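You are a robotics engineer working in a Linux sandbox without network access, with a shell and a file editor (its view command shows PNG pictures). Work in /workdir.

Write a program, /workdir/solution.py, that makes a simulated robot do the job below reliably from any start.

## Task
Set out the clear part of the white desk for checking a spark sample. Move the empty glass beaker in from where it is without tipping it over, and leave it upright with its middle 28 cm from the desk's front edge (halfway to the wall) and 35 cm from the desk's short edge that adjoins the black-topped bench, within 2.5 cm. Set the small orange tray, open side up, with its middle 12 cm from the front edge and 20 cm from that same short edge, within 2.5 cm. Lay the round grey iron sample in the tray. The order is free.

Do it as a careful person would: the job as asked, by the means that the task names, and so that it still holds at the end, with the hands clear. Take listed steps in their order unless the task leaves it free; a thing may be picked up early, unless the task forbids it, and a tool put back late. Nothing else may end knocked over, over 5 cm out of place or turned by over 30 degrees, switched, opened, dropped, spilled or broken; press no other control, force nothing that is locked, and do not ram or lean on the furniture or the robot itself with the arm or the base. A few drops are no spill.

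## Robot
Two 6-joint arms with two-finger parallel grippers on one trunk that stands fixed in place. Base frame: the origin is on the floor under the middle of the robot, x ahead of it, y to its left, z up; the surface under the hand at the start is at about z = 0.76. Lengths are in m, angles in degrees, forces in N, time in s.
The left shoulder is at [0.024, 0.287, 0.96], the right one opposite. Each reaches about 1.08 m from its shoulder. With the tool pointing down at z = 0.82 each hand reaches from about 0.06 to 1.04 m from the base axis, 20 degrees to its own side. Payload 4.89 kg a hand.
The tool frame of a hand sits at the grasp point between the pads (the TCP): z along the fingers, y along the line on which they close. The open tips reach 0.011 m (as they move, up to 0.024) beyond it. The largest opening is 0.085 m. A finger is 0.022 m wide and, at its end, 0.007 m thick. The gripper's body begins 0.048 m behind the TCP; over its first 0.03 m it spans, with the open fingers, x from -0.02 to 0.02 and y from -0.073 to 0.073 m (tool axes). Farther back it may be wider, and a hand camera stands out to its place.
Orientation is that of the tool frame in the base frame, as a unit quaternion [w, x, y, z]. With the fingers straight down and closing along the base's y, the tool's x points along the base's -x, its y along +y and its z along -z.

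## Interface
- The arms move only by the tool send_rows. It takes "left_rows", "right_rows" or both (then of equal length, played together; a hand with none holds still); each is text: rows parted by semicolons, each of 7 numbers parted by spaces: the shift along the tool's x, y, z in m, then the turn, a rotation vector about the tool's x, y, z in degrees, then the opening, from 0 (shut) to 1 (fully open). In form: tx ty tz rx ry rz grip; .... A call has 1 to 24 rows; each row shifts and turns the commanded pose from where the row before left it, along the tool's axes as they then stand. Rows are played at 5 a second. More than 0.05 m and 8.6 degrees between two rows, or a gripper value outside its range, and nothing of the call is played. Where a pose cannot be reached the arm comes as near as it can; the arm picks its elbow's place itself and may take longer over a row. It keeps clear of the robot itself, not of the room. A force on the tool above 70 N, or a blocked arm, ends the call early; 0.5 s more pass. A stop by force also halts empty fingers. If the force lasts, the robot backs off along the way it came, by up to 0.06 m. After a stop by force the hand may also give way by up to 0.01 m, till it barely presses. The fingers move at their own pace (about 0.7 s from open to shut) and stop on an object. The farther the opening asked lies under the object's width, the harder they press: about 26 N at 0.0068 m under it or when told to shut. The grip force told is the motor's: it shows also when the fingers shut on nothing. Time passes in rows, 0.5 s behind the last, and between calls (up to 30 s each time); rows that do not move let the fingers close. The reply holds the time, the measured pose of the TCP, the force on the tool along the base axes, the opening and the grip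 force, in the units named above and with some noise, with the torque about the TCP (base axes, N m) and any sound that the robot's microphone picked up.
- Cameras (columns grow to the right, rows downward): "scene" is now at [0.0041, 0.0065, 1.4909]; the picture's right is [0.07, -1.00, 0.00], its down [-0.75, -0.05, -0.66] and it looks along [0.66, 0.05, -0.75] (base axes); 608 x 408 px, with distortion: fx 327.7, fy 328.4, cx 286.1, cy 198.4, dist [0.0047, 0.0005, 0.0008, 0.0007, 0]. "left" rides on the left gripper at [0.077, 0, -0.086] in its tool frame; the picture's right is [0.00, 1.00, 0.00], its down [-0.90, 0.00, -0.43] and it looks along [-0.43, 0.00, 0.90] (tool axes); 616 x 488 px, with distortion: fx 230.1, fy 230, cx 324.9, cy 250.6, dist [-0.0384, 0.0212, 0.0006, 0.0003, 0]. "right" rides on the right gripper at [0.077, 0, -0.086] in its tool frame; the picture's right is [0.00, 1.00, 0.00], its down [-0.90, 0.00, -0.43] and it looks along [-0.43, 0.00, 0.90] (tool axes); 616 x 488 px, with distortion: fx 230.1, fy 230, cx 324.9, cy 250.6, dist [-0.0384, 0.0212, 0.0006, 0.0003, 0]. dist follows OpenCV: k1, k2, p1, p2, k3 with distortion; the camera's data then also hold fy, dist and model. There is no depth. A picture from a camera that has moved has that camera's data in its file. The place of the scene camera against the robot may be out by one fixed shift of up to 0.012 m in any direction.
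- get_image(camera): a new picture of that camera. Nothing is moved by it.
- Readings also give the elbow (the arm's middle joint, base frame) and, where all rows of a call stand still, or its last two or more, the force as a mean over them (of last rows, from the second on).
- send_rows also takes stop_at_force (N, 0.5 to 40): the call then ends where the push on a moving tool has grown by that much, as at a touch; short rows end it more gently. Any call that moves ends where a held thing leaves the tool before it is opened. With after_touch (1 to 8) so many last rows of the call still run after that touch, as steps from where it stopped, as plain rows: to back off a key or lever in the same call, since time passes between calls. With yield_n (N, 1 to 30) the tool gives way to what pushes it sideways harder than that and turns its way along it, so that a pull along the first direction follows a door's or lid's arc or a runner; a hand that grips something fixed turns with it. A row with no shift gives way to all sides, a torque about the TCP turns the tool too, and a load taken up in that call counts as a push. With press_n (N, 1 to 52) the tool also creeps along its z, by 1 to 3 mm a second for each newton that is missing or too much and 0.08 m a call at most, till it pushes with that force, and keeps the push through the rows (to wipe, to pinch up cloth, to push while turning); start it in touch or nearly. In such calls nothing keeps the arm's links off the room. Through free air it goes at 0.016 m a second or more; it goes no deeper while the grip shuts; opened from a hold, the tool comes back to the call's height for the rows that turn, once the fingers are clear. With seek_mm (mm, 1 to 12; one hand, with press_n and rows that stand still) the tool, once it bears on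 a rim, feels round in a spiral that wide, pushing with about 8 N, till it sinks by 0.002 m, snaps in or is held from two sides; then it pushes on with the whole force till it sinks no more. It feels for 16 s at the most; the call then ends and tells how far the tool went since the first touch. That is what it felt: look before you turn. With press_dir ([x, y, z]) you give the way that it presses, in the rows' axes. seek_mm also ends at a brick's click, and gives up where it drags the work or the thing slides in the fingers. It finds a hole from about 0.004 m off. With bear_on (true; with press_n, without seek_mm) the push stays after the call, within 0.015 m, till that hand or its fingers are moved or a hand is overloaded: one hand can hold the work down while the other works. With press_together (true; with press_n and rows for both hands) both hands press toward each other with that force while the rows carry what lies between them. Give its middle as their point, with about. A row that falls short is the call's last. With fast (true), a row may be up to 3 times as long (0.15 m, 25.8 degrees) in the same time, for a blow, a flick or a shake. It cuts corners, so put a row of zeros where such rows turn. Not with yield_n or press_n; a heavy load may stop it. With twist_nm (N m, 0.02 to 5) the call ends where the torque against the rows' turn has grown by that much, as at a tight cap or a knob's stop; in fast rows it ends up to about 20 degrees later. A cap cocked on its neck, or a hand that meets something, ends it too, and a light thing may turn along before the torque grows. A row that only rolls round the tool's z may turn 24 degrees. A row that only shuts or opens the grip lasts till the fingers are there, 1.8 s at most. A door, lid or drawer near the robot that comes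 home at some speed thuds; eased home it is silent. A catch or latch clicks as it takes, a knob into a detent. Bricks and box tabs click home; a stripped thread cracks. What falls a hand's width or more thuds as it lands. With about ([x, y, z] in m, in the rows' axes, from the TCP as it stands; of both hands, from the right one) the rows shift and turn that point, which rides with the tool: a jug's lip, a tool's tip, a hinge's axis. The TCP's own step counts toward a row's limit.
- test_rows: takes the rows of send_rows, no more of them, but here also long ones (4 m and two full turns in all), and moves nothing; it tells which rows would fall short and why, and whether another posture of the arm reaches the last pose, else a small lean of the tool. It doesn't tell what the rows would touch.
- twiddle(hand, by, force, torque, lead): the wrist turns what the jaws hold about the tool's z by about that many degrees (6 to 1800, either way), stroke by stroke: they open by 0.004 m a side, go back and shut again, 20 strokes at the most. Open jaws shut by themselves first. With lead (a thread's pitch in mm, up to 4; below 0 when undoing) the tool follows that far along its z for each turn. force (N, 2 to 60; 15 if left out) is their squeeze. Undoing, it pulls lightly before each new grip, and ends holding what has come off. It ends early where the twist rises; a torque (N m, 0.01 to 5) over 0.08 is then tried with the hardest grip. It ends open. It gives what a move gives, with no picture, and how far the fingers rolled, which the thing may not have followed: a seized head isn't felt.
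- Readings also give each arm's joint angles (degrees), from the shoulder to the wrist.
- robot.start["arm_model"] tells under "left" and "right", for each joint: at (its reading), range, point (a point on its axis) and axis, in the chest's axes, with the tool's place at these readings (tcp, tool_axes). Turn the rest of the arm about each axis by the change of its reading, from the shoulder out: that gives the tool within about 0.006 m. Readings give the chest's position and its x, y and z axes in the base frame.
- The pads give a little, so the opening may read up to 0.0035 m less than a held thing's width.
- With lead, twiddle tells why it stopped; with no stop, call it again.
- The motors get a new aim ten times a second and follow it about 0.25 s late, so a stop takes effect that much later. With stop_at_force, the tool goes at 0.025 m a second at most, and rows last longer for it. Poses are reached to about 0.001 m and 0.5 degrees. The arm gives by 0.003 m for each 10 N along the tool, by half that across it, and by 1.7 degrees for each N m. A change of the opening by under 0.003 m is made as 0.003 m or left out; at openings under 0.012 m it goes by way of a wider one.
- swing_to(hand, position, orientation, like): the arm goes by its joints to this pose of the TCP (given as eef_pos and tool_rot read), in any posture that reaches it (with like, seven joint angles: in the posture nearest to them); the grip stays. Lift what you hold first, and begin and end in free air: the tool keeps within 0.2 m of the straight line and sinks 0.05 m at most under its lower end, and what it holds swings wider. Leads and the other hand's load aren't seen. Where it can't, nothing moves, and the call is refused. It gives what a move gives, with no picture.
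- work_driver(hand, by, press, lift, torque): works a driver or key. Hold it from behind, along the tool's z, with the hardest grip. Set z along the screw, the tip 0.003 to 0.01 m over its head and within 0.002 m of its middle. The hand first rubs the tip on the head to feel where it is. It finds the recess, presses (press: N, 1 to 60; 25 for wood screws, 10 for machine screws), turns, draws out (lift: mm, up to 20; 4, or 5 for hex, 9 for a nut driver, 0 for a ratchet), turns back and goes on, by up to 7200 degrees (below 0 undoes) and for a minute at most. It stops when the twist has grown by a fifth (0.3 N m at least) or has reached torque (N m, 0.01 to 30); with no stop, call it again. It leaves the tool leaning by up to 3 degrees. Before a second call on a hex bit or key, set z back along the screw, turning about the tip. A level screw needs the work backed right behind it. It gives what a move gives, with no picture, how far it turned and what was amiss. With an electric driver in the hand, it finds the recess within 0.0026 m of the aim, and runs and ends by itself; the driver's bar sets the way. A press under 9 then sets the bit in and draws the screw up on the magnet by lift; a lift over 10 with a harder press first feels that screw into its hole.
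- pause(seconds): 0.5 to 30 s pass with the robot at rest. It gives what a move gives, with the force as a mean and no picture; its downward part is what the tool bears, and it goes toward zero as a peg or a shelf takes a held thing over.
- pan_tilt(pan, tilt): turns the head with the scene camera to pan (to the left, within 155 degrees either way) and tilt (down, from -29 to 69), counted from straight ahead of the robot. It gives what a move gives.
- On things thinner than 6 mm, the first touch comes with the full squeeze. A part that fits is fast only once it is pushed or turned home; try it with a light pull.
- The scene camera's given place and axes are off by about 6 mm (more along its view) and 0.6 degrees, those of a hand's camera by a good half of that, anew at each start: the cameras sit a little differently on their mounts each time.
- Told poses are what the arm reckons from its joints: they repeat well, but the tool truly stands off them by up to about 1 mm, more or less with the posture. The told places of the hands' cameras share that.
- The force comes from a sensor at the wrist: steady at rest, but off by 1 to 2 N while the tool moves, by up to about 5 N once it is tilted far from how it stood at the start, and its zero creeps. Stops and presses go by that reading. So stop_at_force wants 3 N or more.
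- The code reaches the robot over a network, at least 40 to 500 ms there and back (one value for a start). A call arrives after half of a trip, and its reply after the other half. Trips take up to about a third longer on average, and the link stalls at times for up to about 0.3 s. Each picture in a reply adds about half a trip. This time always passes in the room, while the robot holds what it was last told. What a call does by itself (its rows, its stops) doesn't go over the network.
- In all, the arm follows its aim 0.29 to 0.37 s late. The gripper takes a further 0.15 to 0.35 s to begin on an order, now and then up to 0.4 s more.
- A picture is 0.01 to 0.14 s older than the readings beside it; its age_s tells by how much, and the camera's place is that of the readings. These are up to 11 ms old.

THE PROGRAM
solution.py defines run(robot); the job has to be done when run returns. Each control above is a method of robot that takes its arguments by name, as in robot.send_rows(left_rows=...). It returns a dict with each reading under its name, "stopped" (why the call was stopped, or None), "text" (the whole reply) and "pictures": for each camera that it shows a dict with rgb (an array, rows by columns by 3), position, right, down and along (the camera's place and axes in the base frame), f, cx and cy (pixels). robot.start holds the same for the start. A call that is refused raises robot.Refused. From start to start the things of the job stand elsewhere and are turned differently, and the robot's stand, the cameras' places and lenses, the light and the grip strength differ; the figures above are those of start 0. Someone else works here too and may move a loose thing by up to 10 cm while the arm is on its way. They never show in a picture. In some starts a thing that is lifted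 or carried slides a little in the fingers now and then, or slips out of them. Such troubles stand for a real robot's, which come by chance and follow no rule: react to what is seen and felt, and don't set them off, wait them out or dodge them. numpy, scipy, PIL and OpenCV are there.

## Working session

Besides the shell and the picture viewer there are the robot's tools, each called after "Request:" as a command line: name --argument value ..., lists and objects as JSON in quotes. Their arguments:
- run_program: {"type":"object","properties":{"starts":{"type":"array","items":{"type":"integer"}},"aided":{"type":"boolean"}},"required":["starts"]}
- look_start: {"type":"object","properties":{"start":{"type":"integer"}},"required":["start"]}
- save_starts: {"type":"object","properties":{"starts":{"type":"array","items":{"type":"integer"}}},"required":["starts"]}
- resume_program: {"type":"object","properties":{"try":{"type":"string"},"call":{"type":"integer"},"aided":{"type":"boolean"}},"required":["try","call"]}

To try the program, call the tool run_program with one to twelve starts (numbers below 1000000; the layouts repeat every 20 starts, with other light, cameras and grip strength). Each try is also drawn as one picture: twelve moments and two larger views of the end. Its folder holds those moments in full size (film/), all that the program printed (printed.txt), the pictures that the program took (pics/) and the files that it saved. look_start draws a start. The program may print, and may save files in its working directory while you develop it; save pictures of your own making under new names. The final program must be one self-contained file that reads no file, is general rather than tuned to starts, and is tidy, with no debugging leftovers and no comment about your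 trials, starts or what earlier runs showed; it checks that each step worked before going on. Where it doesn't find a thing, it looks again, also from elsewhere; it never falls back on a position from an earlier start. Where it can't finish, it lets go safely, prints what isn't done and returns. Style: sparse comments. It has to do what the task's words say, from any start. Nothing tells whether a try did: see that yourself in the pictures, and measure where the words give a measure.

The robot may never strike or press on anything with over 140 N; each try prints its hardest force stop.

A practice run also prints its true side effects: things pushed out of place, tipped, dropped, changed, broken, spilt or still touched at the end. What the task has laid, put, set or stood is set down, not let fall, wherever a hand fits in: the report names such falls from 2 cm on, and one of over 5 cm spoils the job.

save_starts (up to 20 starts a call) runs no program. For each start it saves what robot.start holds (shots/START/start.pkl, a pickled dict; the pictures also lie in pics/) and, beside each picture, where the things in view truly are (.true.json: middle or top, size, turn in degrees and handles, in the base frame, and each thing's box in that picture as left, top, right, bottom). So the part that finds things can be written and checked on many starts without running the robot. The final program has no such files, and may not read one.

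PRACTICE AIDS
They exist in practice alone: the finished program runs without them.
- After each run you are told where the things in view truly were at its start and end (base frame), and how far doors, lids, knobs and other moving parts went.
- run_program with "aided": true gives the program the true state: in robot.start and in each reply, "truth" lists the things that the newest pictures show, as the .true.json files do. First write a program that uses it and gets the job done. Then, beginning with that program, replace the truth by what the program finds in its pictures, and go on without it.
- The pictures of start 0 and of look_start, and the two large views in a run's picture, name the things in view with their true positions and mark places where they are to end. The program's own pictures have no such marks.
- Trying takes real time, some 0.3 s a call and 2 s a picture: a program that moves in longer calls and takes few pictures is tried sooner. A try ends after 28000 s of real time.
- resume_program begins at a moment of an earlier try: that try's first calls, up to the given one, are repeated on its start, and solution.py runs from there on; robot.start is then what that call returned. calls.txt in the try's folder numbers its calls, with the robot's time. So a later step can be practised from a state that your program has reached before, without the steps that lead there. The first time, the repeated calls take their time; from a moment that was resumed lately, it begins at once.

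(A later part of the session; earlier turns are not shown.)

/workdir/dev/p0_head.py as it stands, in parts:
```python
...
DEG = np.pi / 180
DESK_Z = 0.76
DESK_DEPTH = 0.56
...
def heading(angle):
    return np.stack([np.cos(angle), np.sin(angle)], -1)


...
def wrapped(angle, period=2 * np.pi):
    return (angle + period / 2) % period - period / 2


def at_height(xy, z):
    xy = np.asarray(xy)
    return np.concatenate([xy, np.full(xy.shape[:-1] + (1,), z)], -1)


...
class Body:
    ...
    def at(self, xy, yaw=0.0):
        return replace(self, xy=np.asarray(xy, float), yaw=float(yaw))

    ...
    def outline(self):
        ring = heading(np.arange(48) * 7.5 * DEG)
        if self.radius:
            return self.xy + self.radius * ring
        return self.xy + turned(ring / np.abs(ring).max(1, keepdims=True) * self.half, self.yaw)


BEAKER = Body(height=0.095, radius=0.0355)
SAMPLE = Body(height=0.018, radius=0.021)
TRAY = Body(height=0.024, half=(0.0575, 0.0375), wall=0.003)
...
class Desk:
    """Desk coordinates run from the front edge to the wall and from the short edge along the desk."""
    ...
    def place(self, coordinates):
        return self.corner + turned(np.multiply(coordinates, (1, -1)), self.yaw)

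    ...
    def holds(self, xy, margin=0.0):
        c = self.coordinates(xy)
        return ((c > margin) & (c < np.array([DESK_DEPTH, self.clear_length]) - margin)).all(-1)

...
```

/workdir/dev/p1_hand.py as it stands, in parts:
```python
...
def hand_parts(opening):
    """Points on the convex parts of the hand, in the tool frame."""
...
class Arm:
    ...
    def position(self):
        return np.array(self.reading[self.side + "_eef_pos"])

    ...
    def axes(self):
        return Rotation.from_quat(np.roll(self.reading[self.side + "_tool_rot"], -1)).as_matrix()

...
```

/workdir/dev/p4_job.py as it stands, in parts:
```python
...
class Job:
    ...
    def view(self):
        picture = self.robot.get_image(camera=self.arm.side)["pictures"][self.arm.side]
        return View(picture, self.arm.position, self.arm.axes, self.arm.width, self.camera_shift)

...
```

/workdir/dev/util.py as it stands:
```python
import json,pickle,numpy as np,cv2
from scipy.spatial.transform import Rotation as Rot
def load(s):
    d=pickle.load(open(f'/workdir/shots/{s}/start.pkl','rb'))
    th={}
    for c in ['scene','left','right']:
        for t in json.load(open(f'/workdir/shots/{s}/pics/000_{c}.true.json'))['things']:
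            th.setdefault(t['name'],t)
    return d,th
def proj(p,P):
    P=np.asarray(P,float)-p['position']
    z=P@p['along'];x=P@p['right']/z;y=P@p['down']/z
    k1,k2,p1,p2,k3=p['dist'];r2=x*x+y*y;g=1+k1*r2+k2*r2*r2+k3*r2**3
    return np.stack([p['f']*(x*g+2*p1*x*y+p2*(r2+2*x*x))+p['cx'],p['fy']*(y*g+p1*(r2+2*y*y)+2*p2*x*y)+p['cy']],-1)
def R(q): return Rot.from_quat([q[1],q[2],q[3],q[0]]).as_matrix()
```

```bash
cd /workdir; grep -v seen runs/006_start0/trace.txt | sed -n 7,75p | cut -c1-150; echo; grep -v seen runs/006_start1/trace.txt | grep -B7 -A1 "Trying" | cut -c1-150
```

```text
  #7 picture beaker [0.559, -0.265, 0.807] -169.0 0 tray [0.866, -0.041, 0.772] -90.0 0 sample [0.649, -0.155, 0.769] -151.0 0
  #8 t=13.2 r 7  [0.6445, -0.0801, 0.9649] w 0.0852 0.1 [0.2, 0.0, -0.4] 
  #9 picture beaker [0.559, -0.265, 0.807] -169.0 0 tray [0.866, -0.041, 0.772] -90.0 0 sample [0.649, -0.155, 0.769] -151.0 0
MOVE tray from [ 0.866 -0.041] to [0.615 0.15 ] yaw -90->-90 tilt 0 w 0.075 merit 0.0192 cpu 4.6
  #10 t=22.3 r 16  [0.866, -0.0411, 0.9042] w 0.0852 0.1 [0.1, 0.0, 0.5] 
  #11 picture beaker [0.559, -0.265, 0.807] -169.0 0 tray [0.866, -0.041, 0.772] -90.0 0 sample [0.649, -0.155, 0.769] -151.0 0
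  #12 t=24.9 r 6  [0.8666, -0.0413, 0.824] w 0.0852 0.0 [0.0, 0.3, 0.1] 
  #13 picture beaker [0.559, -0.265, 0.807] -169.0 0 tray [0.866, -0.041, 0.772] -90.0 0 sample [0.649, -0.155, 0.769] -151.0 0
  #14 t=26.4 r 1  [0.8658, -0.0413, 0.8242] w 0.0852 0.0 [0.0, 0.3, -0.1] 
  #15 t=29.3 r 10 F [0.8657, -0.0413, 0.7785] w 0.0852 0.0 [0.3, -0.1, 0.0] 
  #16 picture beaker [0.559, -0.265, 0.807] -169.0 0 tray [0.866, -0.041, 0.772] -90.0 0 sample [0.649, -0.155, 0.769] -151.0 0
  #17 t=31.6 r 3  [0.8656, -0.0413, 0.779] w 0.0749 25.3 [0.0, -0.1, -0.2] 
  #18 t=33.6 r 4  [0.8662, -0.0411, 0.8035] w 0.0631 0.1 [0.2, -0.1, -0.3] stopped in row 4 (right hand): the held thing left the tool; the commanded 
Trying again: stopped in row 4 (right hand): the held thing left the tool; the commanded pose is now the measured one.
  #19 t=35.8 r 3  [0.8662, -0.0411, 0.8035] w 0.0852 0.0 [0.2, -0.4, -0.2] 
  #20 t=38.5 r 9  [0.8659, -0.0407, 0.9049] w 0.0852 0.1 [0.3, -0.2, -0.3] 
  #21 t=42.7 r 16  [0.6453, -0.0807, 0.9649] w 0.0852 0.0 [0.7, -0.3, -1.0] 
  #22 picture beaker [0.559, -0.265, 0.807] -169.0 0 tray [0.866, -0.04, 0.772] -90.0 0 sample [0.649, -0.155, 0.769] -151.0 0
MOVE tray from [ 0.866 -0.04 ] to [0.615 0.15 ] yaw -90->-90 tilt 0 w 0.075 merit 0.0192 cpu 4.5
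  #23 t=51.8 r 16  [0.8653, -0.0403, 0.904] w 0.0852 0.0 [0.2, 0.1, -0.3] 
  #24 picture beaker [0.559, -0.265, 0.807] -169.0 0 tray [0.866, -0.04, 0.772] -90.0 0 sample [0.649, -0.155, 0.769] -151.0 0
  #25 t=54.3 r 6  [0.866, -0.0404, 0.8242] w 0.0852 0.1 [0.3, 0.4, 0.1] 
  #26 picture beaker [0.559, -0.265, 0.807] -169.0 0 tray [0.866, -0.04, 0.772] -90.0 0 sample [0.649, -0.155, 0.769] -151.0 0
  #27 t=55.9 r 1  [0.8657, -0.0394, 0.8243] w 0.0852 0.1 [0.4, 0.2, 0.3] 
  #28 t=58.9 r 10 F [0.866, -0.0405, 0.7782] w 0.0852 0.1 [0.2, 0.2, -0.2] 
  #29 picture beaker [0.559, -0.265, 0.807] -169.0 0 tray [0.866, -0.04, 0.772] -90.0 0 sample [0.649, -0.155, 0.769] -151.0 0
  #30 t=61.2 r 3  [0.8661, -0.0405, 0.7787] w 0.0749 26.1 [-0.1, 0.1, 1.2] 
  #31 t=62.9 r 4  [0.8659, -0.0405, 0.8028] w 0.0749 25.6 [0.0, 0.2, -0.7] 
  #32 t=68.4 r 23  [0.6159, 0.1511, 0.8043] w 0.0749 25.6 [0.3, -0.1, -0.3] 
  #33 picture beaker [0.559, -0.265, 0.807] -169.0 0 tray [0.616, 0.151, 0.797] -90.0 0 sample [0.649, -0.155, 0.769] -151.0 0
  #34 t=72.2 r 13 F [0.6148, 0.1502, 0.7793] w 0.0749 26.0 [0.1, -0.1, 0.3] stopped in row 13 (right hand): the force on the tool changed by as much a
  #35 t=74.1 r 3  [0.6148, 0.1502, 0.7793] w 0.0847 0.1 [0.2, 0.3, 0.0] 
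  #36 t=77.2 r 11  [0.6146, 0.1495, 0.9052] w 0.0847 0.1 [0.1, 0.3, 0.0] 
  #37 t=81.4 r 16  [0.645, -0.0801, 0.964] w 0.0847 0.0 [-0.1, 0.3, -0.4] 
  #38 picture beaker [0.559, -0.265, 0.807] -169.0 0 tray [0.615, 0.15, 0.772] -90.0 0 sample [0.649, -0.155, 0.769] -151.0 0
MOVE beaker from [ 0.559 -0.265] to [0.775 0.   ] yaw 0->0 tilt 0 w 0.071 merit 0.0225 cpu 1.8
  #39 t=85.9 r 7  [0.5601, -0.2653, 0.9058] w 0.0847 0.1 [0.5, -0.1, 0.3] 
  #40 picture beaker [0.559, -0.265, 0.807] -169.0 0 tray [0.615, 0.15, 0.772] -90.0 0 sample [0.649, -0.155, 0.769] -151.0 0
  #41 t=87.5 r 1  [0.559, -0.2653, 0.8951] w 0.0847 0.0 [0.7, -0.5, 0.2] 
  #42 picture beaker [0.559, -0.265, 0.807] -169.0 0 tray [0.615, 0.15, 0.772] -90.0 0 sample [0.649, -0.155, 0.769] -151.0 0
  #43 t=89.2 r 1  [0.5586, -0.2643, 0.8951] w 0.0847 0.1 [0.3, -0.2, 0.0] 
  #44 t=93.1 r 15 F [0.5588, -0.2665, 0.8225] w 0.0847 0.1 [0.2, 0.0, 0.2] 
  #45 picture beaker [0.559, -0.265, 0.807] -169.0 0 tray [0.615, 0.15, 0.772] -90.0 0 sample [0.649, -0.155, 0.769] -151.0 0
  #46 t=95.8 r 3  [0.5589, -0.2664, 0.8237] w 0.0708 24.6 [0.0, 1.2, 2.6] 
  #47 t=97.5 r 4  [0.559, -0.2665, 0.8483] w 0.0708 24.7 [0.0, 0.0, -1.6] 
  #48 t=101.1 r 13  [0.7253, -0.2193, 0.8474] w 0.0708 24.8 [-0.1, 0.4, -1.6] 
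  #49 t=105.4 r 17  [0.7742, -0.0, 0.8471] w 0.0708 25.5 [-0.5, 0.3, -1.2] 
  #50 picture beaker [0.774, 0.0, 0.831] -168.0 1 tray [0.615, 0.15, 0.772] -90.0 0 sample [0.649, -0.155, 0.769] -151.0 0
  #51 t=109.2 r 12 F [0.7753, 0.0004, 0.8242] w 0.0708 24.9 [0.1, 0.1, 0.6] stopped in row 12 (right hand): the force on the tool changed by as much a
  #52 t=111.1 r 3  [0.7753, 0.0004, 0.8242] w 0.0852 0.1 [0.2, 0.0, -0.1] 
  #53 t=113.5 r 7  [0.7743, 0.0002, 0.9049] w 0.0852 0.0 [0.7, 0.4, -0.6] 
  #54 t=115.5 r 5  [0.6449, -0.08, 0.9655] w 0.0852 0.1 [0.6, 0.5, -0.5] 
  #55 picture beaker [0.775, 0.001, 0.807] -168.0 0 tray [0.615, 0.15, 0.772] -90.0 0 sample [0.649, -0.155, 0.769] -151.0 0
MOVE sample from [ 0.649 -0.155] to [0.615 0.15 ] yaw 0->0 tilt 0 w 0.042 merit 0.0076 cpu 0.7
  #56 t=118.2 r 3  [0.6489, -0.1549, 0.9045] w 0.0852 0.2 [-0.2, 0.3, 0.3] 
  #57 picture beaker [0.775, 0.001, 0.807] -168.0 0 tray [0.615, 0.15, 0.772] -90.0 0 sample [0.649, -0.155, 0.769] -151.0 0
  #58 t=120.8 r 6  [0.6494, -0.155, 0.8184] w 0.0624 0.0 [0.1, 0.1, -0.4] 
  #59 picture beaker [0.775, 0.001, 0.807] -168.0 0 tray [0.615, 0.15, 0.772] -90.0 0 sample [0.649, -0.155, 0.769] -151.0 0
  #60 t=122.3 r 1  [0.6482, -0.1554, 0.8183] w 0.0624 0.1 [0.1, 0.2, 0.0] 
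  #61 t=124.7 r 7 F [0.6489, -0.1545, 0.7858] w 0.0624 0.1 [0.2, -0.1, -0.2] 
  #62 picture beaker [0.775, 0.001, 0.807] -168.0 0 tray [0.615, 0.15, 0.772] -90.0 0 sample [0.649, -0.155, 0.769] -151.0 0
  #63 t=128.0 r 3  [0.649, -0.1545, 0.786] w 0.0413 25.7 [0.0, 0.0, 0.4] 
  #64 t=130.1 r 6  [0.6491, -0.1545, 0.8278] w 0.0305 0.0 [-0.1, 0.2, -0.7] stopped in row 6 (right hand): the held thing left the tool; the commanded
Trying again: stopped in row 6 (right hand): the held thing left the tool; the commanded pose is now the measured one.
  #65 t=132.0 r 3  [0.6491, -0.1545, 0.8279] w 0.0624 0.1 [-0.3, 0.2, -0.6] 
  #66 t=134.4 r 7  [0.649, -0.1545, 0.905] w 0.0624 0.0 [0.3, 0.4, -0.9] 
  #67 t=136.5 r 3  [0.649, -0.1545, 0.905] w 0.0852 0.2 [0.2, 0.4, -1.1] 
  #68 t=138.1 r 3  [0.6445, -0.0801, 0.9653] w 0.0852 0.1 [0.5, -0.1, -0.8] 
  #69 picture beaker [0.775, 0.001, 0.807] -168.0 0 tray [0.615, 0.15, 0.772] -90.0 0 sample [0.647, -0.154, 0.769] -144.0 0

  #25 t=41.5 r 5  [0.6436, -0.08, 0.9643] w 0.0848 0.1 [-0.3, 0.1, -0.1] 
  #26 picture beaker [0.774, -0.001, 0.807] 15.0 0 tray [0.816, -0.131, 0.772] -90.0 0 sample [0.53, -0.17, 0.769] -176.0 0
MOVE tray from [ 0.816 -0.131] to [0.615 0.15 ] yaw 90->90 tilt 0 w 0.075 merit 0.0209 cpu 1.2
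  #27 t=46.7 r 16  [0.8166, -0.1303, 0.9052] w 0.0848 0.1 [-0.7, 0.2, 0.2] 
  #28 picture beaker [0.774, -0.001, 0.807] 15.0 0 tray [0.816, -0.131, 0.772] -90.0 0 sample [0.53, -0.17, 0.769] -176.0 0
  #29 t=48.6 r 6  [0.8164, -0.1307, 0.8241] w 0.0848 0.0 [0.3, -0.2, -0.1] 
  #30 picture beaker [0.774, -0.001, 0.807] 15.0 0 tray [0.894, -0.107, 0.772] -90.0 0 sample [0.53, -0.17, 0.769] -176.0 0
Trying again: the tray is not where it was.
  #31 t=50.4 r 5  [0.8157, -0.1308, 0.9045] w 0.0848 0.1 [-0.2, -0.2, -1.1] 
```

Request:
run_program --starts '[2,3,4,5,7,9,13,17]' --aided true

```text
start 2: the program ran to its end; ended at 112 s after 60 calls; force stops 0; side effects: none; picture: runs/007_start2/film.png
truly, at the start (base frame, m): lab beaker middle [0.604, -0.313, 0.807], turned -10.0 degrees; spectrometer desk top top [0.77, -0.06, 0.76], turned -90.0 degrees; small sample tray middle [0.862, -0.276, 0.772], turned -90.0 degrees; spark sample middle [0.696, -0.188, 0.769], turned 141.0 degrees; keyboard middle [0.71, -0.64, 0.773], turned -87.0 degrees
truly, at the end (base frame, m): lab beaker middle [0.825, -0.051, 0.807], turned -11.0 degrees; spectrometer desk top top [0.77, -0.06, 0.76], turned -90.0 degrees; small sample tray middle [0.666, 0.1, 0.772], turned -90.0 degrees; spark sample middle [0.667, 0.1, 0.773], turned 141.0 degrees; bench cloth middle [0.563, 0.518, 0.901], its own corners [[0.45, 0.607, 0.901], [0.472, 0.411, 0.901], [0.669, 0.432, 0.901], [0.647, 0.628, 0.901]], 100% lying open
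truly, parts that move: metallurgical microscope power switch turns from 0 (shut) to 24 (open) degrees: -0 at the start, -0 to -0 on the way, -0 at the end; focus knob turns from 0 (shut) to 270 (open) degrees: 0 at the start, 0 to 0 on the way, 0 at the end; metallurgical microscope photo button slides from 0 (shut) to 4 (open) mm: -0 at the start, -0 to -0 on the way, -0 at the end
Done: beaker and tray stand at their places and the sample lies in the tray.

start 3: the program ran to its end; ended at 121 s after 67 calls; force stops 0; side effects: none; picture: runs/007_start3/film.png
truly, at the start (base frame, m): lab beaker middle [0.723, -0.185, 0.807], turned 137.0 degrees; spectrometer desk top top [0.72, -0.01, 0.76], turned -90.0 degrees; small sample tray middle [0.831, -0.19, 0.772], turned -90.0 degrees; spark sample middle [0.605, -0.173, 0.769], turned 176.0 degrees
truly, at the end (base frame, m): lab beaker middle [0.774, -0.001, 0.807], turned 137.0 degrees; spectrometer desk top top [0.72, -0.01, 0.76], turned -90.0 degrees; small sample tray middle [0.615, 0.149, 0.772], turned -90.0 degrees; spark sample middle [0.615, 0.149, 0.773], turned -179.0 degrees; bench cloth middle [0.513, 0.568, 0.901], its own corners [[0.4, 0.657, 0.901], [0.422, 0.461, 0.901], [0.619, 0.482, 0.901], [0.597, 0.678, 0.901]], 100% lying open; metallurgical microscope power switch middle [0.485, 0.75, 0.941], turned to -0.0 degrees (shut 0.0, open 24.0); metallurgical microscope photo button middle [0.485, 0.798, 0.946], slid to -0.0 (shut 0.0, open 0.004)
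truly, parts that move: metallurgical microscope power switch turns from 0 (shut) to 24 (open) degrees: -0 at the start, -0 to -0 on the way, -0 at the end; metallurgical microscope photo button slides from 0 (shut) to 4 (open) mm: -0 at the start, -0 to -0 on the way, -0 at the end
Trying again: the sample is not where it was.
Done: beaker and tray stand at their places and the sample lies in the tray.

start 4: the program ran to its end; ended at 131 s after 66 calls; force stops 0; side effects: none; picture: runs/007_start4/film.png
truly, at the start (base frame, m): lab beaker middle [0.673, -0.081, 0.807], turned -153.0 degrees; spectrometer desk top top [0.72, -0.01, 0.76], turned -90.0 degrees; small sample tray middle [0.804, -0.197, 0.772], turned -90.0 degrees; spark sample middle [0.531, -0.101, 0.769], turned -106.0 degrees; keyboard middle [0.66, -0.59, 0.773], turned -87.0 degrees; flat monitor middle [0.91, -0.65, 0.92], turned -93.0 degrees; bench cloth middle [0.513, 0.568, 0.901], its own corners [[0.4, 0.657, 0.901], [0.422, 0.461, 0.901], [0.619, 0.482, 0.901], [0.597, 0.678, 0.901]], 100% lying open
truly, at the end (base frame, m): lab beaker middle [0.775, 0.002, 0.807], turned -154.0 degrees; spectrometer desk top top [0.72, -0.01, 0.76], turned -90.0 degrees; small sample tray middle [0.615, 0.15, 0.772], turned -90.0 degrees; spark sample middle [0.615, 0.15, 0.773], turned -106.0 degrees; bench cloth middle [0.513, 0.568, 0.901], its own corners [[0.4, 0.657, 0.901], [0.422, 0.461, 0.901], [0.619, 0.482, 0.901], [0.597, 0.678, 0.901]], 100% lying open
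truly, parts that move: focus knob turns from 0 (shut) to 270 (open) degrees: 0 at the start, 0 to 0 on the way, 0 at the end
Trying again: the tray is not where it was.
Done: beaker and tray stand at their places and the sample lies in the tray.

start 5: the program ran to its end; ended at 113 s after 58 calls; force stops 0; side effects: none; picture: runs/007_start5/film.png
truly, at the start (base frame, m): lab beaker middle [0.693, -0.257, 0.807], turned 97.0 degrees; spectrometer desk top top [0.72, -0.01, 0.76], turned -90.0 degrees; small sample tray middle [0.881, -0.009, 0.772], turned -90.0 degrees; spark sample middle [0.649, -0.153, 0.769], turned 100.0 degrees; bench cloth middle [0.513, 0.568, 0.901], its own corners [[0.4, 0.657, 0.901], [0.422, 0.461, 0.901], [0.619, 0.482, 0.901], [0.597, 0.678, 0.901]], 100% lying open
truly, at the end (base frame, m): lab beaker middle [0.775, 0.0, 0.807], turned 97.0 degrees; spectrometer desk top top [0.72, -0.01, 0.76], turned -90.0 degrees; small sample tray middle [0.615, 0.151, 0.772], turned -90.0 degrees; spark sample middle [0.615, 0.151, 0.773], turned 100.0 degrees; bench cloth middle [0.513, 0.568, 0.901], its own corners [[0.4, 0.657, 0.901], [0.422, 0.461, 0.901], [0.619, 0.482, 0.901], [0.597, 0.678, 0.901]], 100% lying open
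Done: beaker and tray stand at their places and the sample lies in the tray.

start 7: the program ran to its end; ended at 132 s after 59 calls; force stops 0; side effects: none; picture: runs/007_start7/film.png
truly, at the start (base frame, m): lab beaker middle [0.746, -0.214, 0.807], turned -106.0 degrees; spectrometer desk top top [0.67, -0.06, 0.76], turned -90.0 degrees; small sample tray middle [0.848, -0.252, 0.772], turned -90.0 degrees; spark sample middle [0.54, -0.167, 0.769], turned -59.0 degrees; flat monitor middle [0.86, -0.7, 0.92], turned -93.0 degrees; keyboard middle [0.61, -0.64, 0.773], turned -87.0 degrees; bench cloth middle [0.463, 0.518, 0.901], its own corners [[0.35, 0.607, 0.901], [0.372, 0.411, 0.901], [0.569, 0.432, 0.901], [0.547, 0.628, 0.901]], 100% lying open
truly, at the end (base frame, m): lab beaker middle [0.726, -0.049, 0.807], turned -109.0 degrees; spectrometer desk top top [0.67, -0.06, 0.76], turned -90.0 degrees; small sample tray middle [0.566, 0.1, 0.772], turned -90.0 degrees; spark sample middle [0.566, 0.101, 0.773], turned -59.0 degrees; bench cloth middle [0.463, 0.518, 0.901], its own corners [[0.35, 0.607, 0.901], [0.372, 0.411, 0.901], [0.569, 0.432, 0.901], [0.547, 0.628, 0.901]], 100% lying open; focus knob middle [0.51, 0.66, 0.948], turned to 0.0 degrees (shut 0.0, open 270.0); metallurgical microscope power switch middle [0.435, 0.7, 0.941], turned to -0.0 degrees (shut 0.0, open 24.0); metallurgical microscope photo button middle [0.435, 0.748, 0.946], slid to -0.0 (shut 0.0, open 0.004)
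truly, parts that move: dishes drawer slides from 0 (shut) to 440 (open) mm: 0 at the start, 0 to 0 on the way, 0 at the end; focus knob turns from 0 (shut) to 270 (open) degrees: 0 at the start, 0 to 0 on the way, 0 at the end; metallurgical microscope power switch turns from 0 (shut) to 24 (open) degrees: -0 at the start, -0 to -0 on the way, -0 at the end; metallurgical microscope photo button slides from 0 (shut) to 4 (open) mm: -0 at the start, -0 to -0 on the way, -0 at the end
Done: beaker and tray stand at their places and the sample lies in the tray.

start 9: the program ran to its end; ended at 116 s after 59 calls; force stops 0; side effects: none; picture: runs/007_start9/film.png
truly, at the start (base frame, m): lab beaker middle [0.573, -0.266, 0.807], turned -154.0 degrees; spectrometer desk top top [0.67, -0.01, 0.76], turned -90.0 degrees; small sample tray middle [0.844, -0.175, 0.772], turned -90.0 degrees; spark sample middle [0.511, -0.103, 0.769], turned 11.0 degrees; keyboard middle [0.61, -0.59, 0.773], turned -87.0 degrees; flat monitor middle [0.86, -0.65, 0.92], turned -93.0 degrees; bench cloth middle [0.463, 0.568, 0.901], its own corners [[0.35, 0.657, 0.901], [0.372, 0.461, 0.901], [0.569, 0.482, 0.901], [0.547, 0.678, 0.901]], 100% lying open
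truly, at the end (base frame, m): lab beaker middle [0.723, 0.0, 0.807], turned -154.0 degrees; spectrometer desk top top [0.67, -0.01, 0.76], turned -90.0 degrees; small sample tray middle [0.566, 0.15, 0.772], turned -90.0 degrees; spark sample middle [0.565, 0.15, 0.773], turned 11.0 degrees; bench cloth middle [0.463, 0.568, 0.901], its own corners [[0.35, 0.657, 0.901], [0.372, 0.461, 0.901], [0.569, 0.482, 0.901], [0.547, 0.678, 0.901]], 100% lying open; focus knob middle [0.51, 0.71, 0.948], turned to 0.0 degrees (shut 0.0, open 270.0)
truly, parts that move: focus knob turns from 0 (shut) to 270 (open) degrees: 0 at the start, 0 to 0 on the way, 0 at the end
Done: beaker and tray stand at their places and the sample lies in the tray.

start 13: the program ran to its end; ended at 143 s after 66 calls; force stops 0; side effects: none; picture: runs/007_start13/film.png
truly, at the start (base frame, m): lab beaker middle [0.501, -0.233, 0.807], turned -135.0 degrees; spectrometer desk top top [0.67, -0.06, 0.76], turned -90.0 degrees; small sample tray middle [0.755, -0.189, 0.772], turned -90.0 degrees; spark sample middle [0.659, -0.256, 0.769], turned 28.0 degrees; keyboard middle [0.61, -0.64, 0.773], turned -87.0 degrees; bench cloth middle [0.463, 0.518, 0.901], its own corners [[0.35, 0.607, 0.901], [0.372, 0.411, 0.901], [0.569, 0.432, 0.901], [0.547, 0.628, 0.901]], 100% lying open
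truly, at the end (base frame, m): lab beaker middle [0.725, -0.049, 0.807], turned -135.0 degrees; spectrometer desk top top [0.67, -0.06, 0.76], turned -90.0 degrees; small sample tray middle [0.565, 0.1, 0.772], turned -90.0 degrees; spark sample middle [0.565, 0.099, 0.773], turned 28.0 degrees; bench cloth middle [0.463, 0.518, 0.901], its own corners [[0.35, 0.607, 0.901], [0.372, 0.411, 0.901], [0.569, 0.432, 0.901], [0.547, 0.628, 0.901]], 100% lying open; focus knob middle [0.51, 0.66, 0.948], turned to 0.0 degrees (shut 0.0, open 270.0); metallurgical microscope power switch middle [0.435, 0.7, 0.941], turned to -0.0 degrees (shut 0.0, open 24.0); metallurgical microscope photo button middle [0.435, 0.748, 0.946], slid to -0.0 (shut 0.0, open 0.004)
truly, parts that move: focus knob turns from 0 (shut) to 270 (open) degrees: 0 at the start, 0 to 0 on the way, 0 at the end; metallurgical microscope power switch turns from 0 (shut) to 24 (open) degrees: -0 at the start, -0 to -0 on the way, -0 at the end; objective turret turns from 0 (shut) to 120 (open) degrees: 0 at the start, 0 to 0 on the way, 0 at the end; dishes drawer slides from 0 (shut) to 440 (open) mm: 0 at the start, 0 to 0 on the way, 0 at the end; metallurgical microscope photo button slides from 0 (shut) to 4 (open) mm: -0 at the start, -0 to -0 on the way, -0 at the end
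Trying again: the tray is not where it was.
Done: beaker and tray stand at their places and the sample lies in the tray.

start 17: the program ran to its end; ended at 122 s after 66 calls; force stops 0; side effects: none; picture: runs/007_start17/film.png
truly, at the start (base frame, m): lab beaker middle [0.834, -0.309, 0.807], turned 74.0 degrees; spectrometer desk top top [0.77, -0.06, 0.76], turned -90.0 degrees; small sample tray middle [0.798, -0.174, 0.772], turned -90.0 degrees; spark sample middle [0.7, -0.075, 0.769], turned -163.0 degrees; bench cloth middle [0.563, 0.518, 0.901], its own corners [[0.45, 0.607, 0.901], [0.472, 0.411, 0.901], [0.669, 0.432, 0.901], [0.647, 0.628, 0.901]], 100% lying open; keyboard middle [0.71, -0.64, 0.773], turned -87.0 degrees
truly, at the end (base frame, m): lab beaker middle [0.823, -0.053, 0.807], turned 73.0 degrees; spectrometer desk top top [0.77, -0.06, 0.76], turned -90.0 degrees; small sample tray middle [0.665, 0.1, 0.772], turned -90.0 degrees; spark sample middle [0.666, 0.1, 0.773], turned -163.0 degrees; bench cloth middle [0.563, 0.518, 0.901], its own corners [[0.45, 0.607, 0.901], [0.472, 0.411, 0.901], [0.669, 0.432, 0.901], [0.647, 0.628, 0.901]], 100% lying open
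Trying again: the tray is not where it was.
Done: beaker and tray stand at their places and the sample lies in the tray.
```

```bash
cd /workdir/dev; cat >> util.py <<'E'
def loadlog(d):
    L=pickle.load(open(f'/workdir/runs/{d}/log.pkl','rb'))
    for e in L:
        e['pic']['rgb']=cv2.imdecode(e['pic'].pop('png'),1)
        e['th']={t['name']:t for t in e['truth'] or []}
    return L
def sheet(ims,cols,path='/tmp/z.png',scale=1):
    ims=[cv2.resize(i,None,fx=scale,fy=scale,interpolation=cv2.INTER_AREA if scale<1 else cv2.INTER_CUBIC) if scale!=1 else i for i in ims]
    while len(ims)%cols: ims.append(ims[0]*0)
    cv2.imwrite(path,np.vstack([np.hstack(ims[i:i+cols]) for i in range(0,len(ims),cols)])[...,::-1])
E
python3 -c "
from util import *
L={e['n']:e for e in loadlog('006_start0')}
print(list(L))
sheet([L[n]['pic']['rgb'] for n in (5,9,13,16,40,45,59,sorted(L)[-2],sorted(L)[-1])],3)
"
```

```text
[5, 7, 9, 11, 13, 16, 22, 24, 26, 29, 33, 38, 40, 42, 45, 50, 55, 57, 59, 62, 69, 71, 73, 76, 80, 86]
```

View /tmp/z.png

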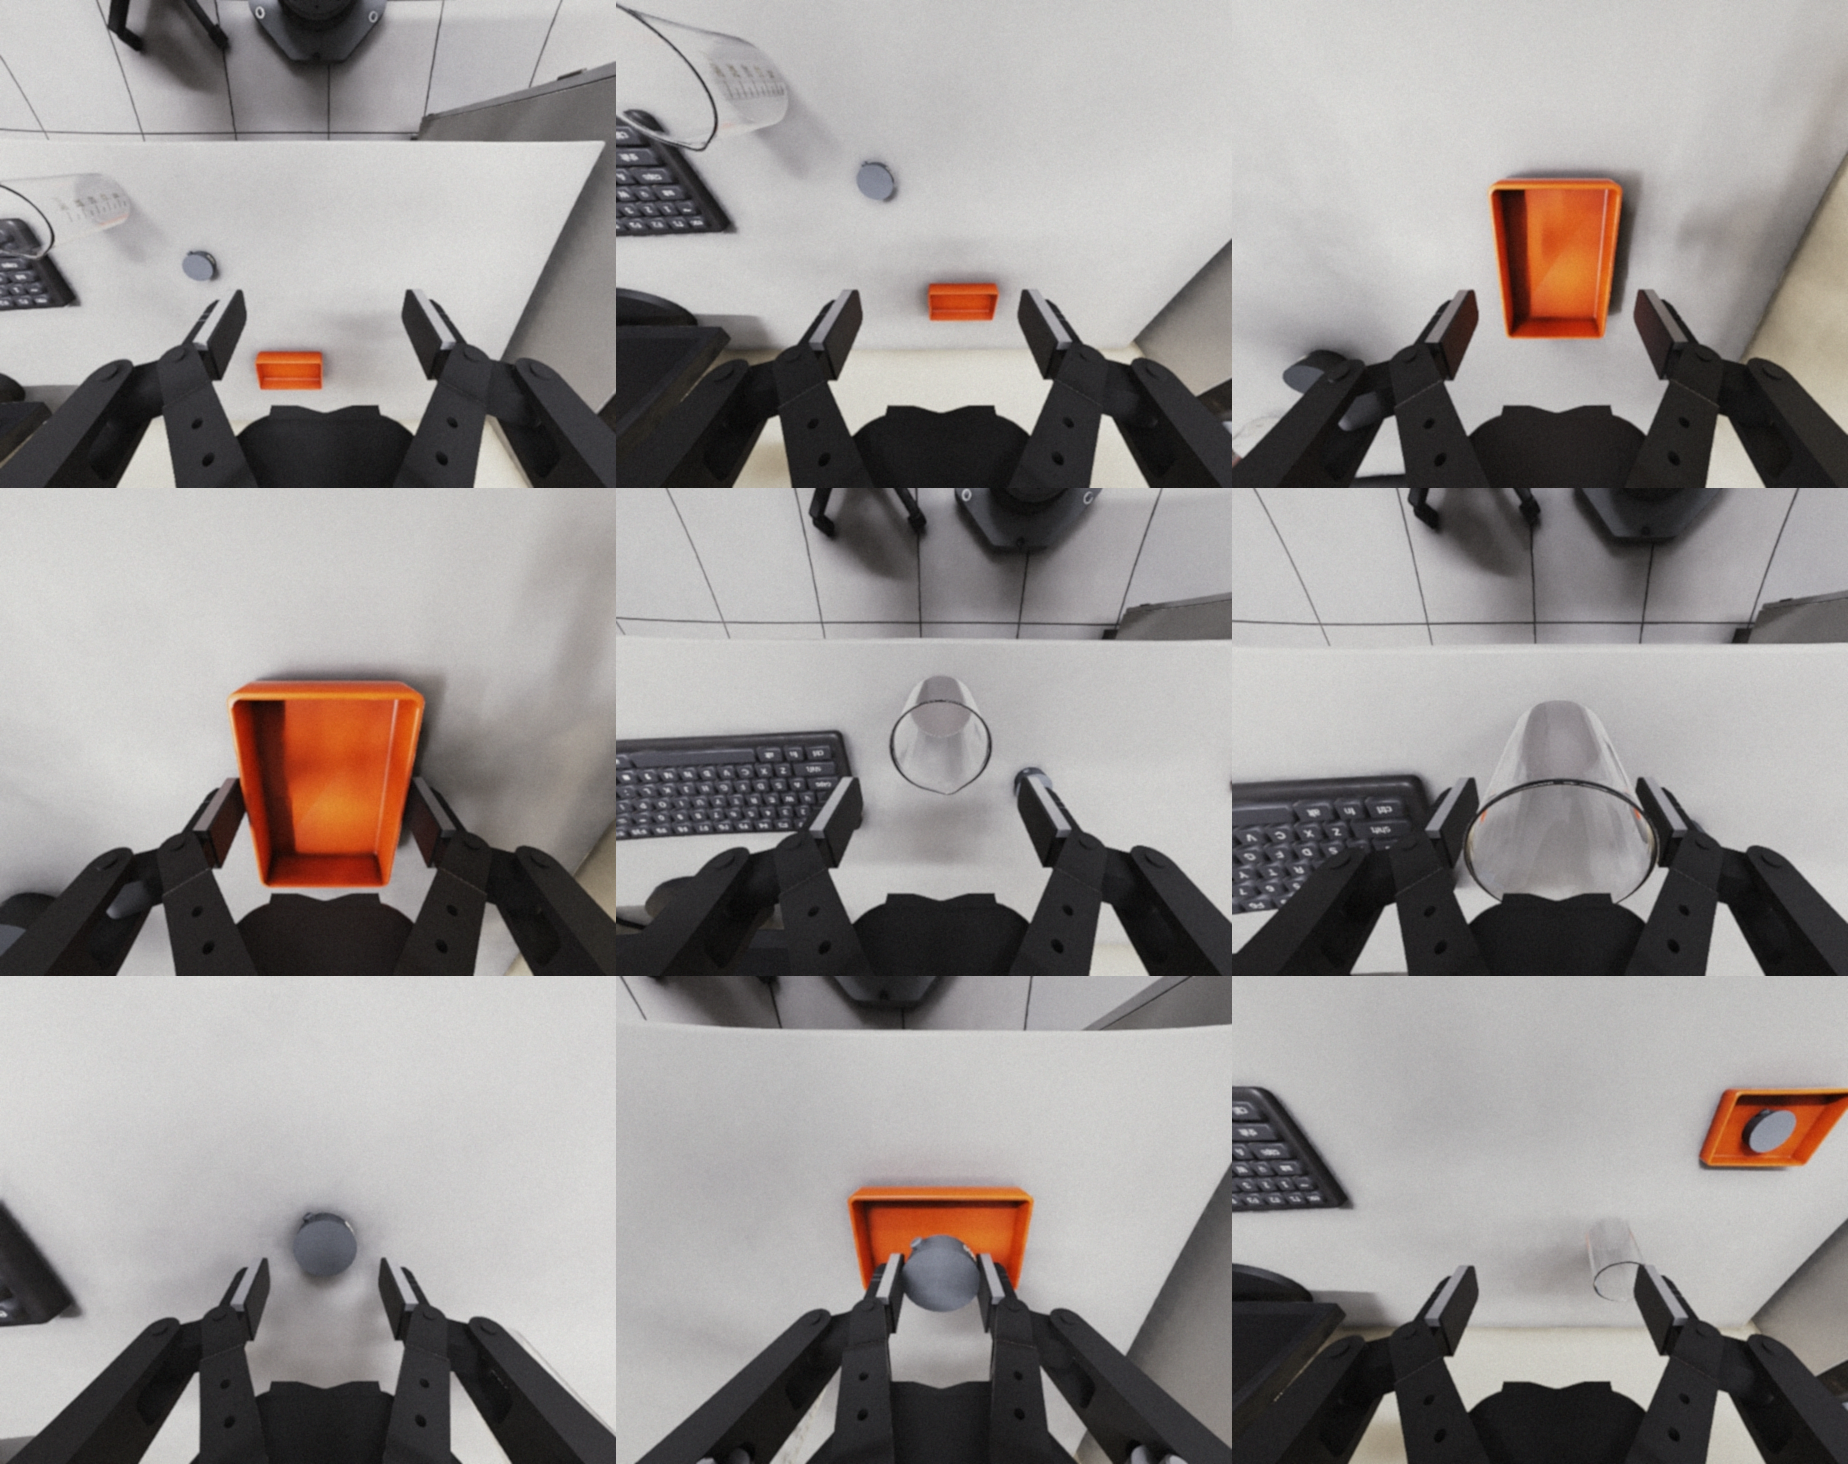

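```bash
cd /workdir/dev; cat > p2_see.py <<'E'

# ---------------------------------------------------------------- seeing

class View:
    """A hand camera's picture, balanced so that the desk is white; the hand itself is NaN."""

    def __init__(self, picture, tcp, tool, opening, shift):
        self.position = picture["position"] + tool @ shift
        self.axes = np.array([picture[key] for key in ("right", "down", "along")])
        self.matrix = np.array([[picture["f"], 0, picture["cx"]], [0, picture["fy"], picture["cy"]], [0, 0, 1]])
        self.distortion = np.array(picture["dist"], float)
        self.tcp, self.tool = tcp, tool
        rgb = cv2.GaussianBlur(picture["rgb"].astype(np.float32), (0, 0), 0.6)
        hand = np.zeros(rgb.shape[:2], np.uint8)
        for part in hand_parts(opening):
            cv2.fillConvexPoly(hand, cv2.convexHull(np.int32(self.pixels(tcp + part @ tool.T))), 1)
        self.hidden = cv2.dilate(hand, np.ones((7, 7), np.uint8)) > 0
        visible = rgb[~self.hidden]
        self.whole = rgb / np.median(visible[visible[:, 1] >= np.median(visible[:, 1])], axis=0)
        self.rgb = np.where(self.hidden[..., None], np.float32("nan"), self.whole)

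    def pixels(self, points):
        local = (points - self.position) @ self.axes.T
        depth = np.maximum(local[..., 2], 1e-3)
        x, y = local[..., 0] / depth, local[..., 1] / depth
        k1, k2, p1, p2, k3 = self.distortion
        r2 = np.minimum(x * x + y * y, 3.5)
        gain = 1 + r2 * (k1 + r2 * (k2 + r2 * k3))
        x, y = (x * gain + 2 * p1 * x * y + p2 * (r2 + 2 * x * x),
                y * gain + 2 * p2 * x * y + p1 * (r2 + 2 * y * y))
        return (np.stack([x, y], -1) * self.matrix.diagonal()[:2] + self.matrix[:2, 2]).clip(-3000, 3000)

    def colours(self, points, with_hand=False):
        """Colours at a 2D array of points in the base frame."""
        return cv2.remap(self.whole if with_hand else self.rgb, np.float32(self.pixels(points)), None,
                         cv2.INTER_LINEAR, borderValue=(np.nan,) * 3)

    def on_plane(self, pixels, z):
        flat = cv2.undistortPoints(np.float64(pixels).reshape(-1, 1, 2), self.matrix, self.distortion)
        rays = at_height(flat[:, 0], 1) @ self.axes
        return self.position[:2] + rays[:, :2] * ((z - self.position[2]) / np.minimum(rays[:, 2], -1e-3))[:, None]

    def around(self, xy, z, angles, radii):
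        """Colours on circles about xy, by angle and radius."""
        return self.colours(at_height(xy + heading(angles)[:, None] * radii[:, None], z))


class Map:
    """A view laid flat on a level plane over the clear part of the desk."""
    STEP = 0.0015
    ANGLES = np.arange(24) * 15 * DEG

    def __init__(self, view, desk, z):
        low, high = -0.05, np.array([DESK_DEPTH, desk.clear_length]) + 0.05
        grid = np.meshgrid(*(np.arange(low, end, self.STEP) for end in high), indexing="ij")
        self.xy = desk.place(np.stack(grid, -1))
        self.rgb = view.colours(at_height(self.xy, z))
        self.on_desk = desk.holds(self.xy)

    def ring(self, image, radius):
        """For each angle, the image as it is that far from each cell."""
        for dx, dy in radius / self.STEP * heading(self.ANGLES):
            yield cv2.warpAffine(image, np.float32([[1, 0, dx], [0, 1, dy]]), image.shape[1::-1],
                                 borderValue=(np.nan,) * 3)

    def peaks(self, score, least, count=4):
        score = np.where(self.on_desk, np.nan_to_num(score), 0)
        for _ in range(count):
            best = np.unravel_index(score.argmax(), score.shape)
            if score[best] < least:
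                return
            yield self.xy[best]
            score[np.linalg.norm(self.xy - self.xy[best], axis=-1) < 0.012] = 0


def fit_circle(xy, angles, radii):
    """Returns the centre, the radius and each point's distance from that circle."""
    points = xy + heading(angles) * radii[:, None]
    fit = least_squares(lambda c: 1000 * (np.linalg.norm(points - c[:2], axis=1) - c[2]),
                        [*xy, np.median(radii)], loss="cauchy", f_scale=0.4, x_scale=0.001)
    return fit.x[:2], fit.x[2], fit.fun / 1000


def ridge(inside, middle, outside):
    """How much darker the middle is than both sides; NaN on a dark background."""
    sides = np.minimum(inside, outside)
    return np.where(np.maximum(inside, outside) > 0.4, 1 - middle / (sides + 0.02), np.nan)


def find_beaker(view, desk):
    """Finds the rim, a thin dark ring; the beaker's yaw is the heading of its spout, if that shows."""
    z, radius = BEAKER.top - 0.001, BEAKER.radius - 0.001
    flat = Map(view, desk, z)
    red = np.ascontiguousarray(flat.rgb[..., 0])
    darkness = np.array([ridge(*three) for three in zip(*(flat.ring(red, radius + d) for d in (-0.004, 0, 0.004)))])
    seen = np.isfinite(darkness).sum(0)
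    score = np.nansum((darkness / 0.12).clip(-0.5, 1), 0) / np.maximum(seen, 0.7 * len(darkness))
    angles, radii = np.arange(72) * 5 * DEG, radius + np.arange(-0.008, 0.0111, 0.00025)
    for xy in flat.peaks(score, 0.35):
        red = view.around(xy, z, angles, radii)[..., 0]
        darkness = np.nan_to_num(ridge(red[:, :-28], red[:, 14:-14], red[:, 28:]))
        found = darkness.max(1) > 0.05
        if found.mean() < 0.5:
            continue
        centre, size, errors = fit_circle(xy, angles[found], radii[14:-14][darkness.argmax(1)][found])
        close = np.abs(errors) < 0.001
        DBG['beaker'] = (size, close.sum() / 72, score.max(), angles[found], errors)
        if abs(size - radius) < 0.002 and close.sum() > 0.45 * len(angles):
            return BEAKER.at(centre)
    return None


def find_sample(view, desk, floor=0.0):
    """Finds its top, an even grey disc with a sharp edge."""
    z = SAMPLE.top + floor
    flat = Map(view, desk, z)
    smooth = cv2.GaussianBlur(flat.rgb, (0, 0), 0.8)
    middle = cv2.blur(np.nan_to_num(smooth), (7, 7))
    steps, uneven = [], []
    for inside, outside in zip(flat.ring(smooth, SAMPLE.radius - 0.0035), flat.ring(smooth, SAMPLE.radius + 0.0025)):
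        steps.append(np.abs(outside - inside).sum(-1) / (middle.sum(-1) + 0.1))
        uneven.append(np.abs(inside - middle).sum(-1) / (middle.sum(-1) + 0.1))
    marks = (np.array(steps) / 0.25).clip(0, 1) - (np.array(uneven) / 0.4).clip(0, 1)
    grey = (middle.min(-1) > 0.55 * middle.max(-1)) & (middle[..., 1] > 0.15) & (middle[..., 1] < 0.9)
    score = grey * np.nansum(marks, 0) / np.maximum(np.isfinite(marks).sum(0), 0.8 * len(marks))
    angles, radii = np.arange(72) * 5 * DEG, SAMPLE.radius + np.arange(-0.006, 0.0061, 0.00025)
    for xy in flat.peaks(score, 0.3):
        rgb = view.around(xy, z, angles, radii)
        change = np.nan_to_num(np.abs(rgb[:, 4:] - rgb[:, :-4]).sum(-1))
        strong = change > np.maximum(0.3 * change.max(1, keepdims=True), 0.04)
        crest = strong[:, 1:-1] & (change[:, 1:-1] >= change[:, :-2]) & (change[:, 1:-1] > change[:, 2:])
        found = crest.any(1)
        if found.mean() < 0.6:
            continue
        centre, size, errors = fit_circle(xy, angles[found], radii[3:-3][crest.argmax(1)][found])
        close = np.abs(errors) < 0.001
        DBG['sample'] = (size, close.sum() / 72, score.max())
        if abs(size - SAMPLE.radius) < 0.002 and close.sum() > 0.5 * len(angles):
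            return SAMPLE.at(centre)
    return None


def is_orange(rgb):
    return (rgb[..., 0] - rgb[..., 2] > 0.35) & (rgb[..., 0] - rgb[..., 1] > 0.2)


def find_tray(view, desk):
    """Fits a box to the free outline of the largest orange patch on the desk."""
    orange = cv2.morphologyEx(np.uint8(is_orange(view.rgb)), cv2.MORPH_CLOSE, np.ones((3, 3), np.uint8))
    patches = [c[:, 0] for c in cv2.findContours(orange, cv2.RETR_EXTERNAL, cv2.CHAIN_APPROX_NONE)[0]
               if len(c) > 50 and desk.holds(view.on_plane(c.mean(0), TRAY.top), -0.02)[0]]
    if not patches:
        return None
    patch = max(patches, key=cv2.contourArea)
    covered = cv2.dilate(np.uint8(view.hidden), np.ones((5, 5), np.uint8), borderValue=1)
    hull = cv2.convexHull(patch)
    edge = [p for p in patch if not covered[p[1], p[0]] and cv2.pointPolygonTest(hull, np.float32(p), True) < 2]
    if len(edge) < 40:
        return None
    rays = np.array([view.on_plane(edge, z) for z in np.linspace(DESK_Z + 0.001, TRAY.top - 0.001, 6)])
    middle = view.on_plane(patch, TRAY.top - 0.006).mean(0)
    fit = min((least_squares(lambda p: 1000 * TRAY.at(p[:2], p[2]).outside(rays).min(0), [*middle, yaw],
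                             loss="soft_l1", f_scale=0.7, x_scale=[0.001, 0.001, 0.02])
               for yaw in np.arange(4) * 45 * DEG), key=lambda f: f.cost)
    tray = TRAY.at(fit.x[:2], wrapped(fit.x[2], np.pi))
    rim = view.colours(at_height(tray.xy + 0.94 * (tray.outline() - tray.xy), TRAY.top)[None])[0]
    seen = np.isfinite(rim[:, 0])
    DBG['tray'] = (seen.mean(), is_orange(rim)[seen].mean(), np.median(np.abs(fit.fun)), np.mean(fit.fun))
    if seen.mean() > 0.55 and is_orange(rim)[seen].mean() > 0.6 and np.median(np.abs(fit.fun)) < 2:
        return tray
    return None


FINDERS = {"beaker": find_beaker, "tray": find_tray, "sample": find_sample}
DBG = {}
E
cat > mk.sh <<'E'
cd /workdir/dev; cat p0_head.py p1_hand.py p2_see.py p2b_desk.py p3_plan.py p4_job.py > sol.py
E
touch p2b_desk.py; sh mk.sh
cat >> util.py <<'E'
import glob,os
NAMES={'beaker':'lab beaker','tray':'small sample tray','sample':'spark sample'}
def mkview(S,e,shift=np.zeros(3)):
    r=e['read'];return S.View(e['pic'],np.array(r['right_eef_pos']),R(r['right_tool_rot']),r['right_grip_width'],shift)
def truedesk(S,L):
    t=next(e['th']['spectrometer desk top']['top'] for e in L if 'spectrometer desk top' in e['th'])
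    return S.Desk(np.array([t[0]-.225,t[1]+.36]),0.,.72)
def truexy(n,t):
    c=np.array(t['centre'][:2])
    if n=='beaker': c=c+.002*np.array([np.cos(np.radians(t['yaw'])),np.sin(np.radians(t['yaw']))])
    return c
E
cat > t_see.py <<'E'
from util import *
import sol as S,time,sys
L=loadlog('006_start0');desk=truedesk(S,L)
ims=[]
for e in L:
    v=mkview(S,e);o=[]
    for n,f in S.FINDERS.items():
        if n==e['holding']: continue
        S.DBG.clear();t0=time.time();b=f(v,desk);t=e['th'].get(NAMES[n])
        o.append('%s %s %s'%(n[0],None if b is None else np.round(1000*(b.xy-truexy(n,t)),1) if t else 'FALSE',np.round([x*(1000 if i==0 and n!='tray' else 1) for i,x in enumerate(S.DBG.get(n,())[:3+(n=='tray')])],2)))
    print(e['n'],*o,'%.2f'%(time.time()-t0))
    if e['n'] in (9,16,45,59,80,62):
        im=e['pic']['rgb'].copy();im[cv2.morphologyEx(np.uint8(v.hidden),cv2.MORPH_GRADIENT,np.ones((2,2)))>0]=(0,255,0);ims.append(im)
sheet(ims,3,scale=.7)
E
python3 t_see.py
```

```text
5 b None [35.77  0.36  0.51] t [ 1.8 -1.5] [ 0.6   1.    0.07 -0.21] s [-0.9 -0.8] [20.42  0.81  0.9 ] 0.42
7 b None [] t None [ 0.35  1.    0.32 -0.19] s [-0.4 -0.7] [20.39  0.83  0.87] 0.42
9 b None [35.21  0.4   0.5 ] t [ 0.3 -2.5] [ 1.    0.96  1.7  -1.67] s [ 0.  -1.4] [20.48  0.96  0.64] 0.41
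11 b None [] t [-1.7 -1.7] [ 1.    1.    0.77 -0.88] s [-2.2 -1.6] [20.68  0.56  0.58] 0.44
13 b None [] t [-1.2 -2.2] [ 1.    0.9   0.84 -0.99] s None [] 0.42
16 b None [] t None [ 0.54  0.88  0.73 -0.64] s None [] 0.41
22 b None [35.91  0.4   0.48] t [ 1.  -2.5] [ 1.    0.73  1.72 -1.72] s [ 0.1 -1.3] [20.57  0.93  0.68] 0.41
24 b None [] t [-1.6 -2. ] [ 1.    0.98  0.86 -0.89] s [-2.3 -1.5] [20.56  0.53  0.56] 0.44
26 b None [] t [-1.  -2.6] [ 1.    0.9   0.86 -1.03] s None [] 0.40
29 b None [] t [-0.8 -3. ] [ 0.56  0.89  0.62 -0.55] s None [] 0.40
33 b None [] s None [] 0.40
38 b None [36.1   0.44  0.52] t [ 1.4 -0.7] [ 0.96  0.76  0.68 -1.23] s [ 0.3 -1.7] [20.64  0.96  0.67] 0.44
40 b [-0.6 -0.8] [34.03  0.9   0.88] t None [] s [-107.7 -111.5] [21.21  0.51  0.5 ] 0.41
42 b [-0.7 -0.7] [34.09  0.89  0.89] t None [] s None [19.39  0.32  0.5 ] 0.44
45 b None [34.34  0.21  0.44] t None [] s [-111.2 -112.3] [19.68  0.57  0.48] 0.41
50 t None [ 0.19  1.    0.12 -0.01] s None [16.92  0.53  0.5 ] 0.46
55 b [-0.2 -1.6] [35.14  0.47  0.71] t [ 1.2 -0.5] [ 0.92  0.77  0.76 -1.2 ] s [ 0.3 -1.8] [20.68  0.94  0.69] 0.42
57 b None [32.87  0.33  0.36] t None [ 0.25  1.    0.33 -0.29] s [ 0.3 -1.6] [21.06  0.76  0.74] 0.42
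59 b None [] t None [] s [-0.9 -1.1] [20.62  0.82  0.61] 0.41
62 b None [] t None [] s [-1.1 -1. ] [20.63  0.74  0.56] 0.42
69 b [-0.3 -1.4] [35.15  0.49  0.69] t [ 1.1 -0.5] [ 0.96  0.76  1.01 -1.3 ] s [ 0.6 -1.8] [20.62  0.94  0.61] 0.41
71 b None [33.06  0.33  0.57] t None [ 0.29  1.    0.36 -0.24] s [ 0.2 -1.6] [20.84  0.79  0.74] 0.41
73 b None [] t None [] s [-0.5 -1.4] [20.71  0.82  0.6 ] 0.41
76 b None [] t None [] s [-0.9 -1.3] [20.57  0.72  0.53] 0.41
80 b None [] t None [ 0.75  0.56  0.53 -0.43] 0.05
86 b [-0.6 -1.7] [34.91  0.49  0.7 ] t [ 1.4 -0.6] [ 0.96  0.72  0.88 -1.36] s [ 1.1 -0.4] [21.21  0.97  0.94] 0.39
```

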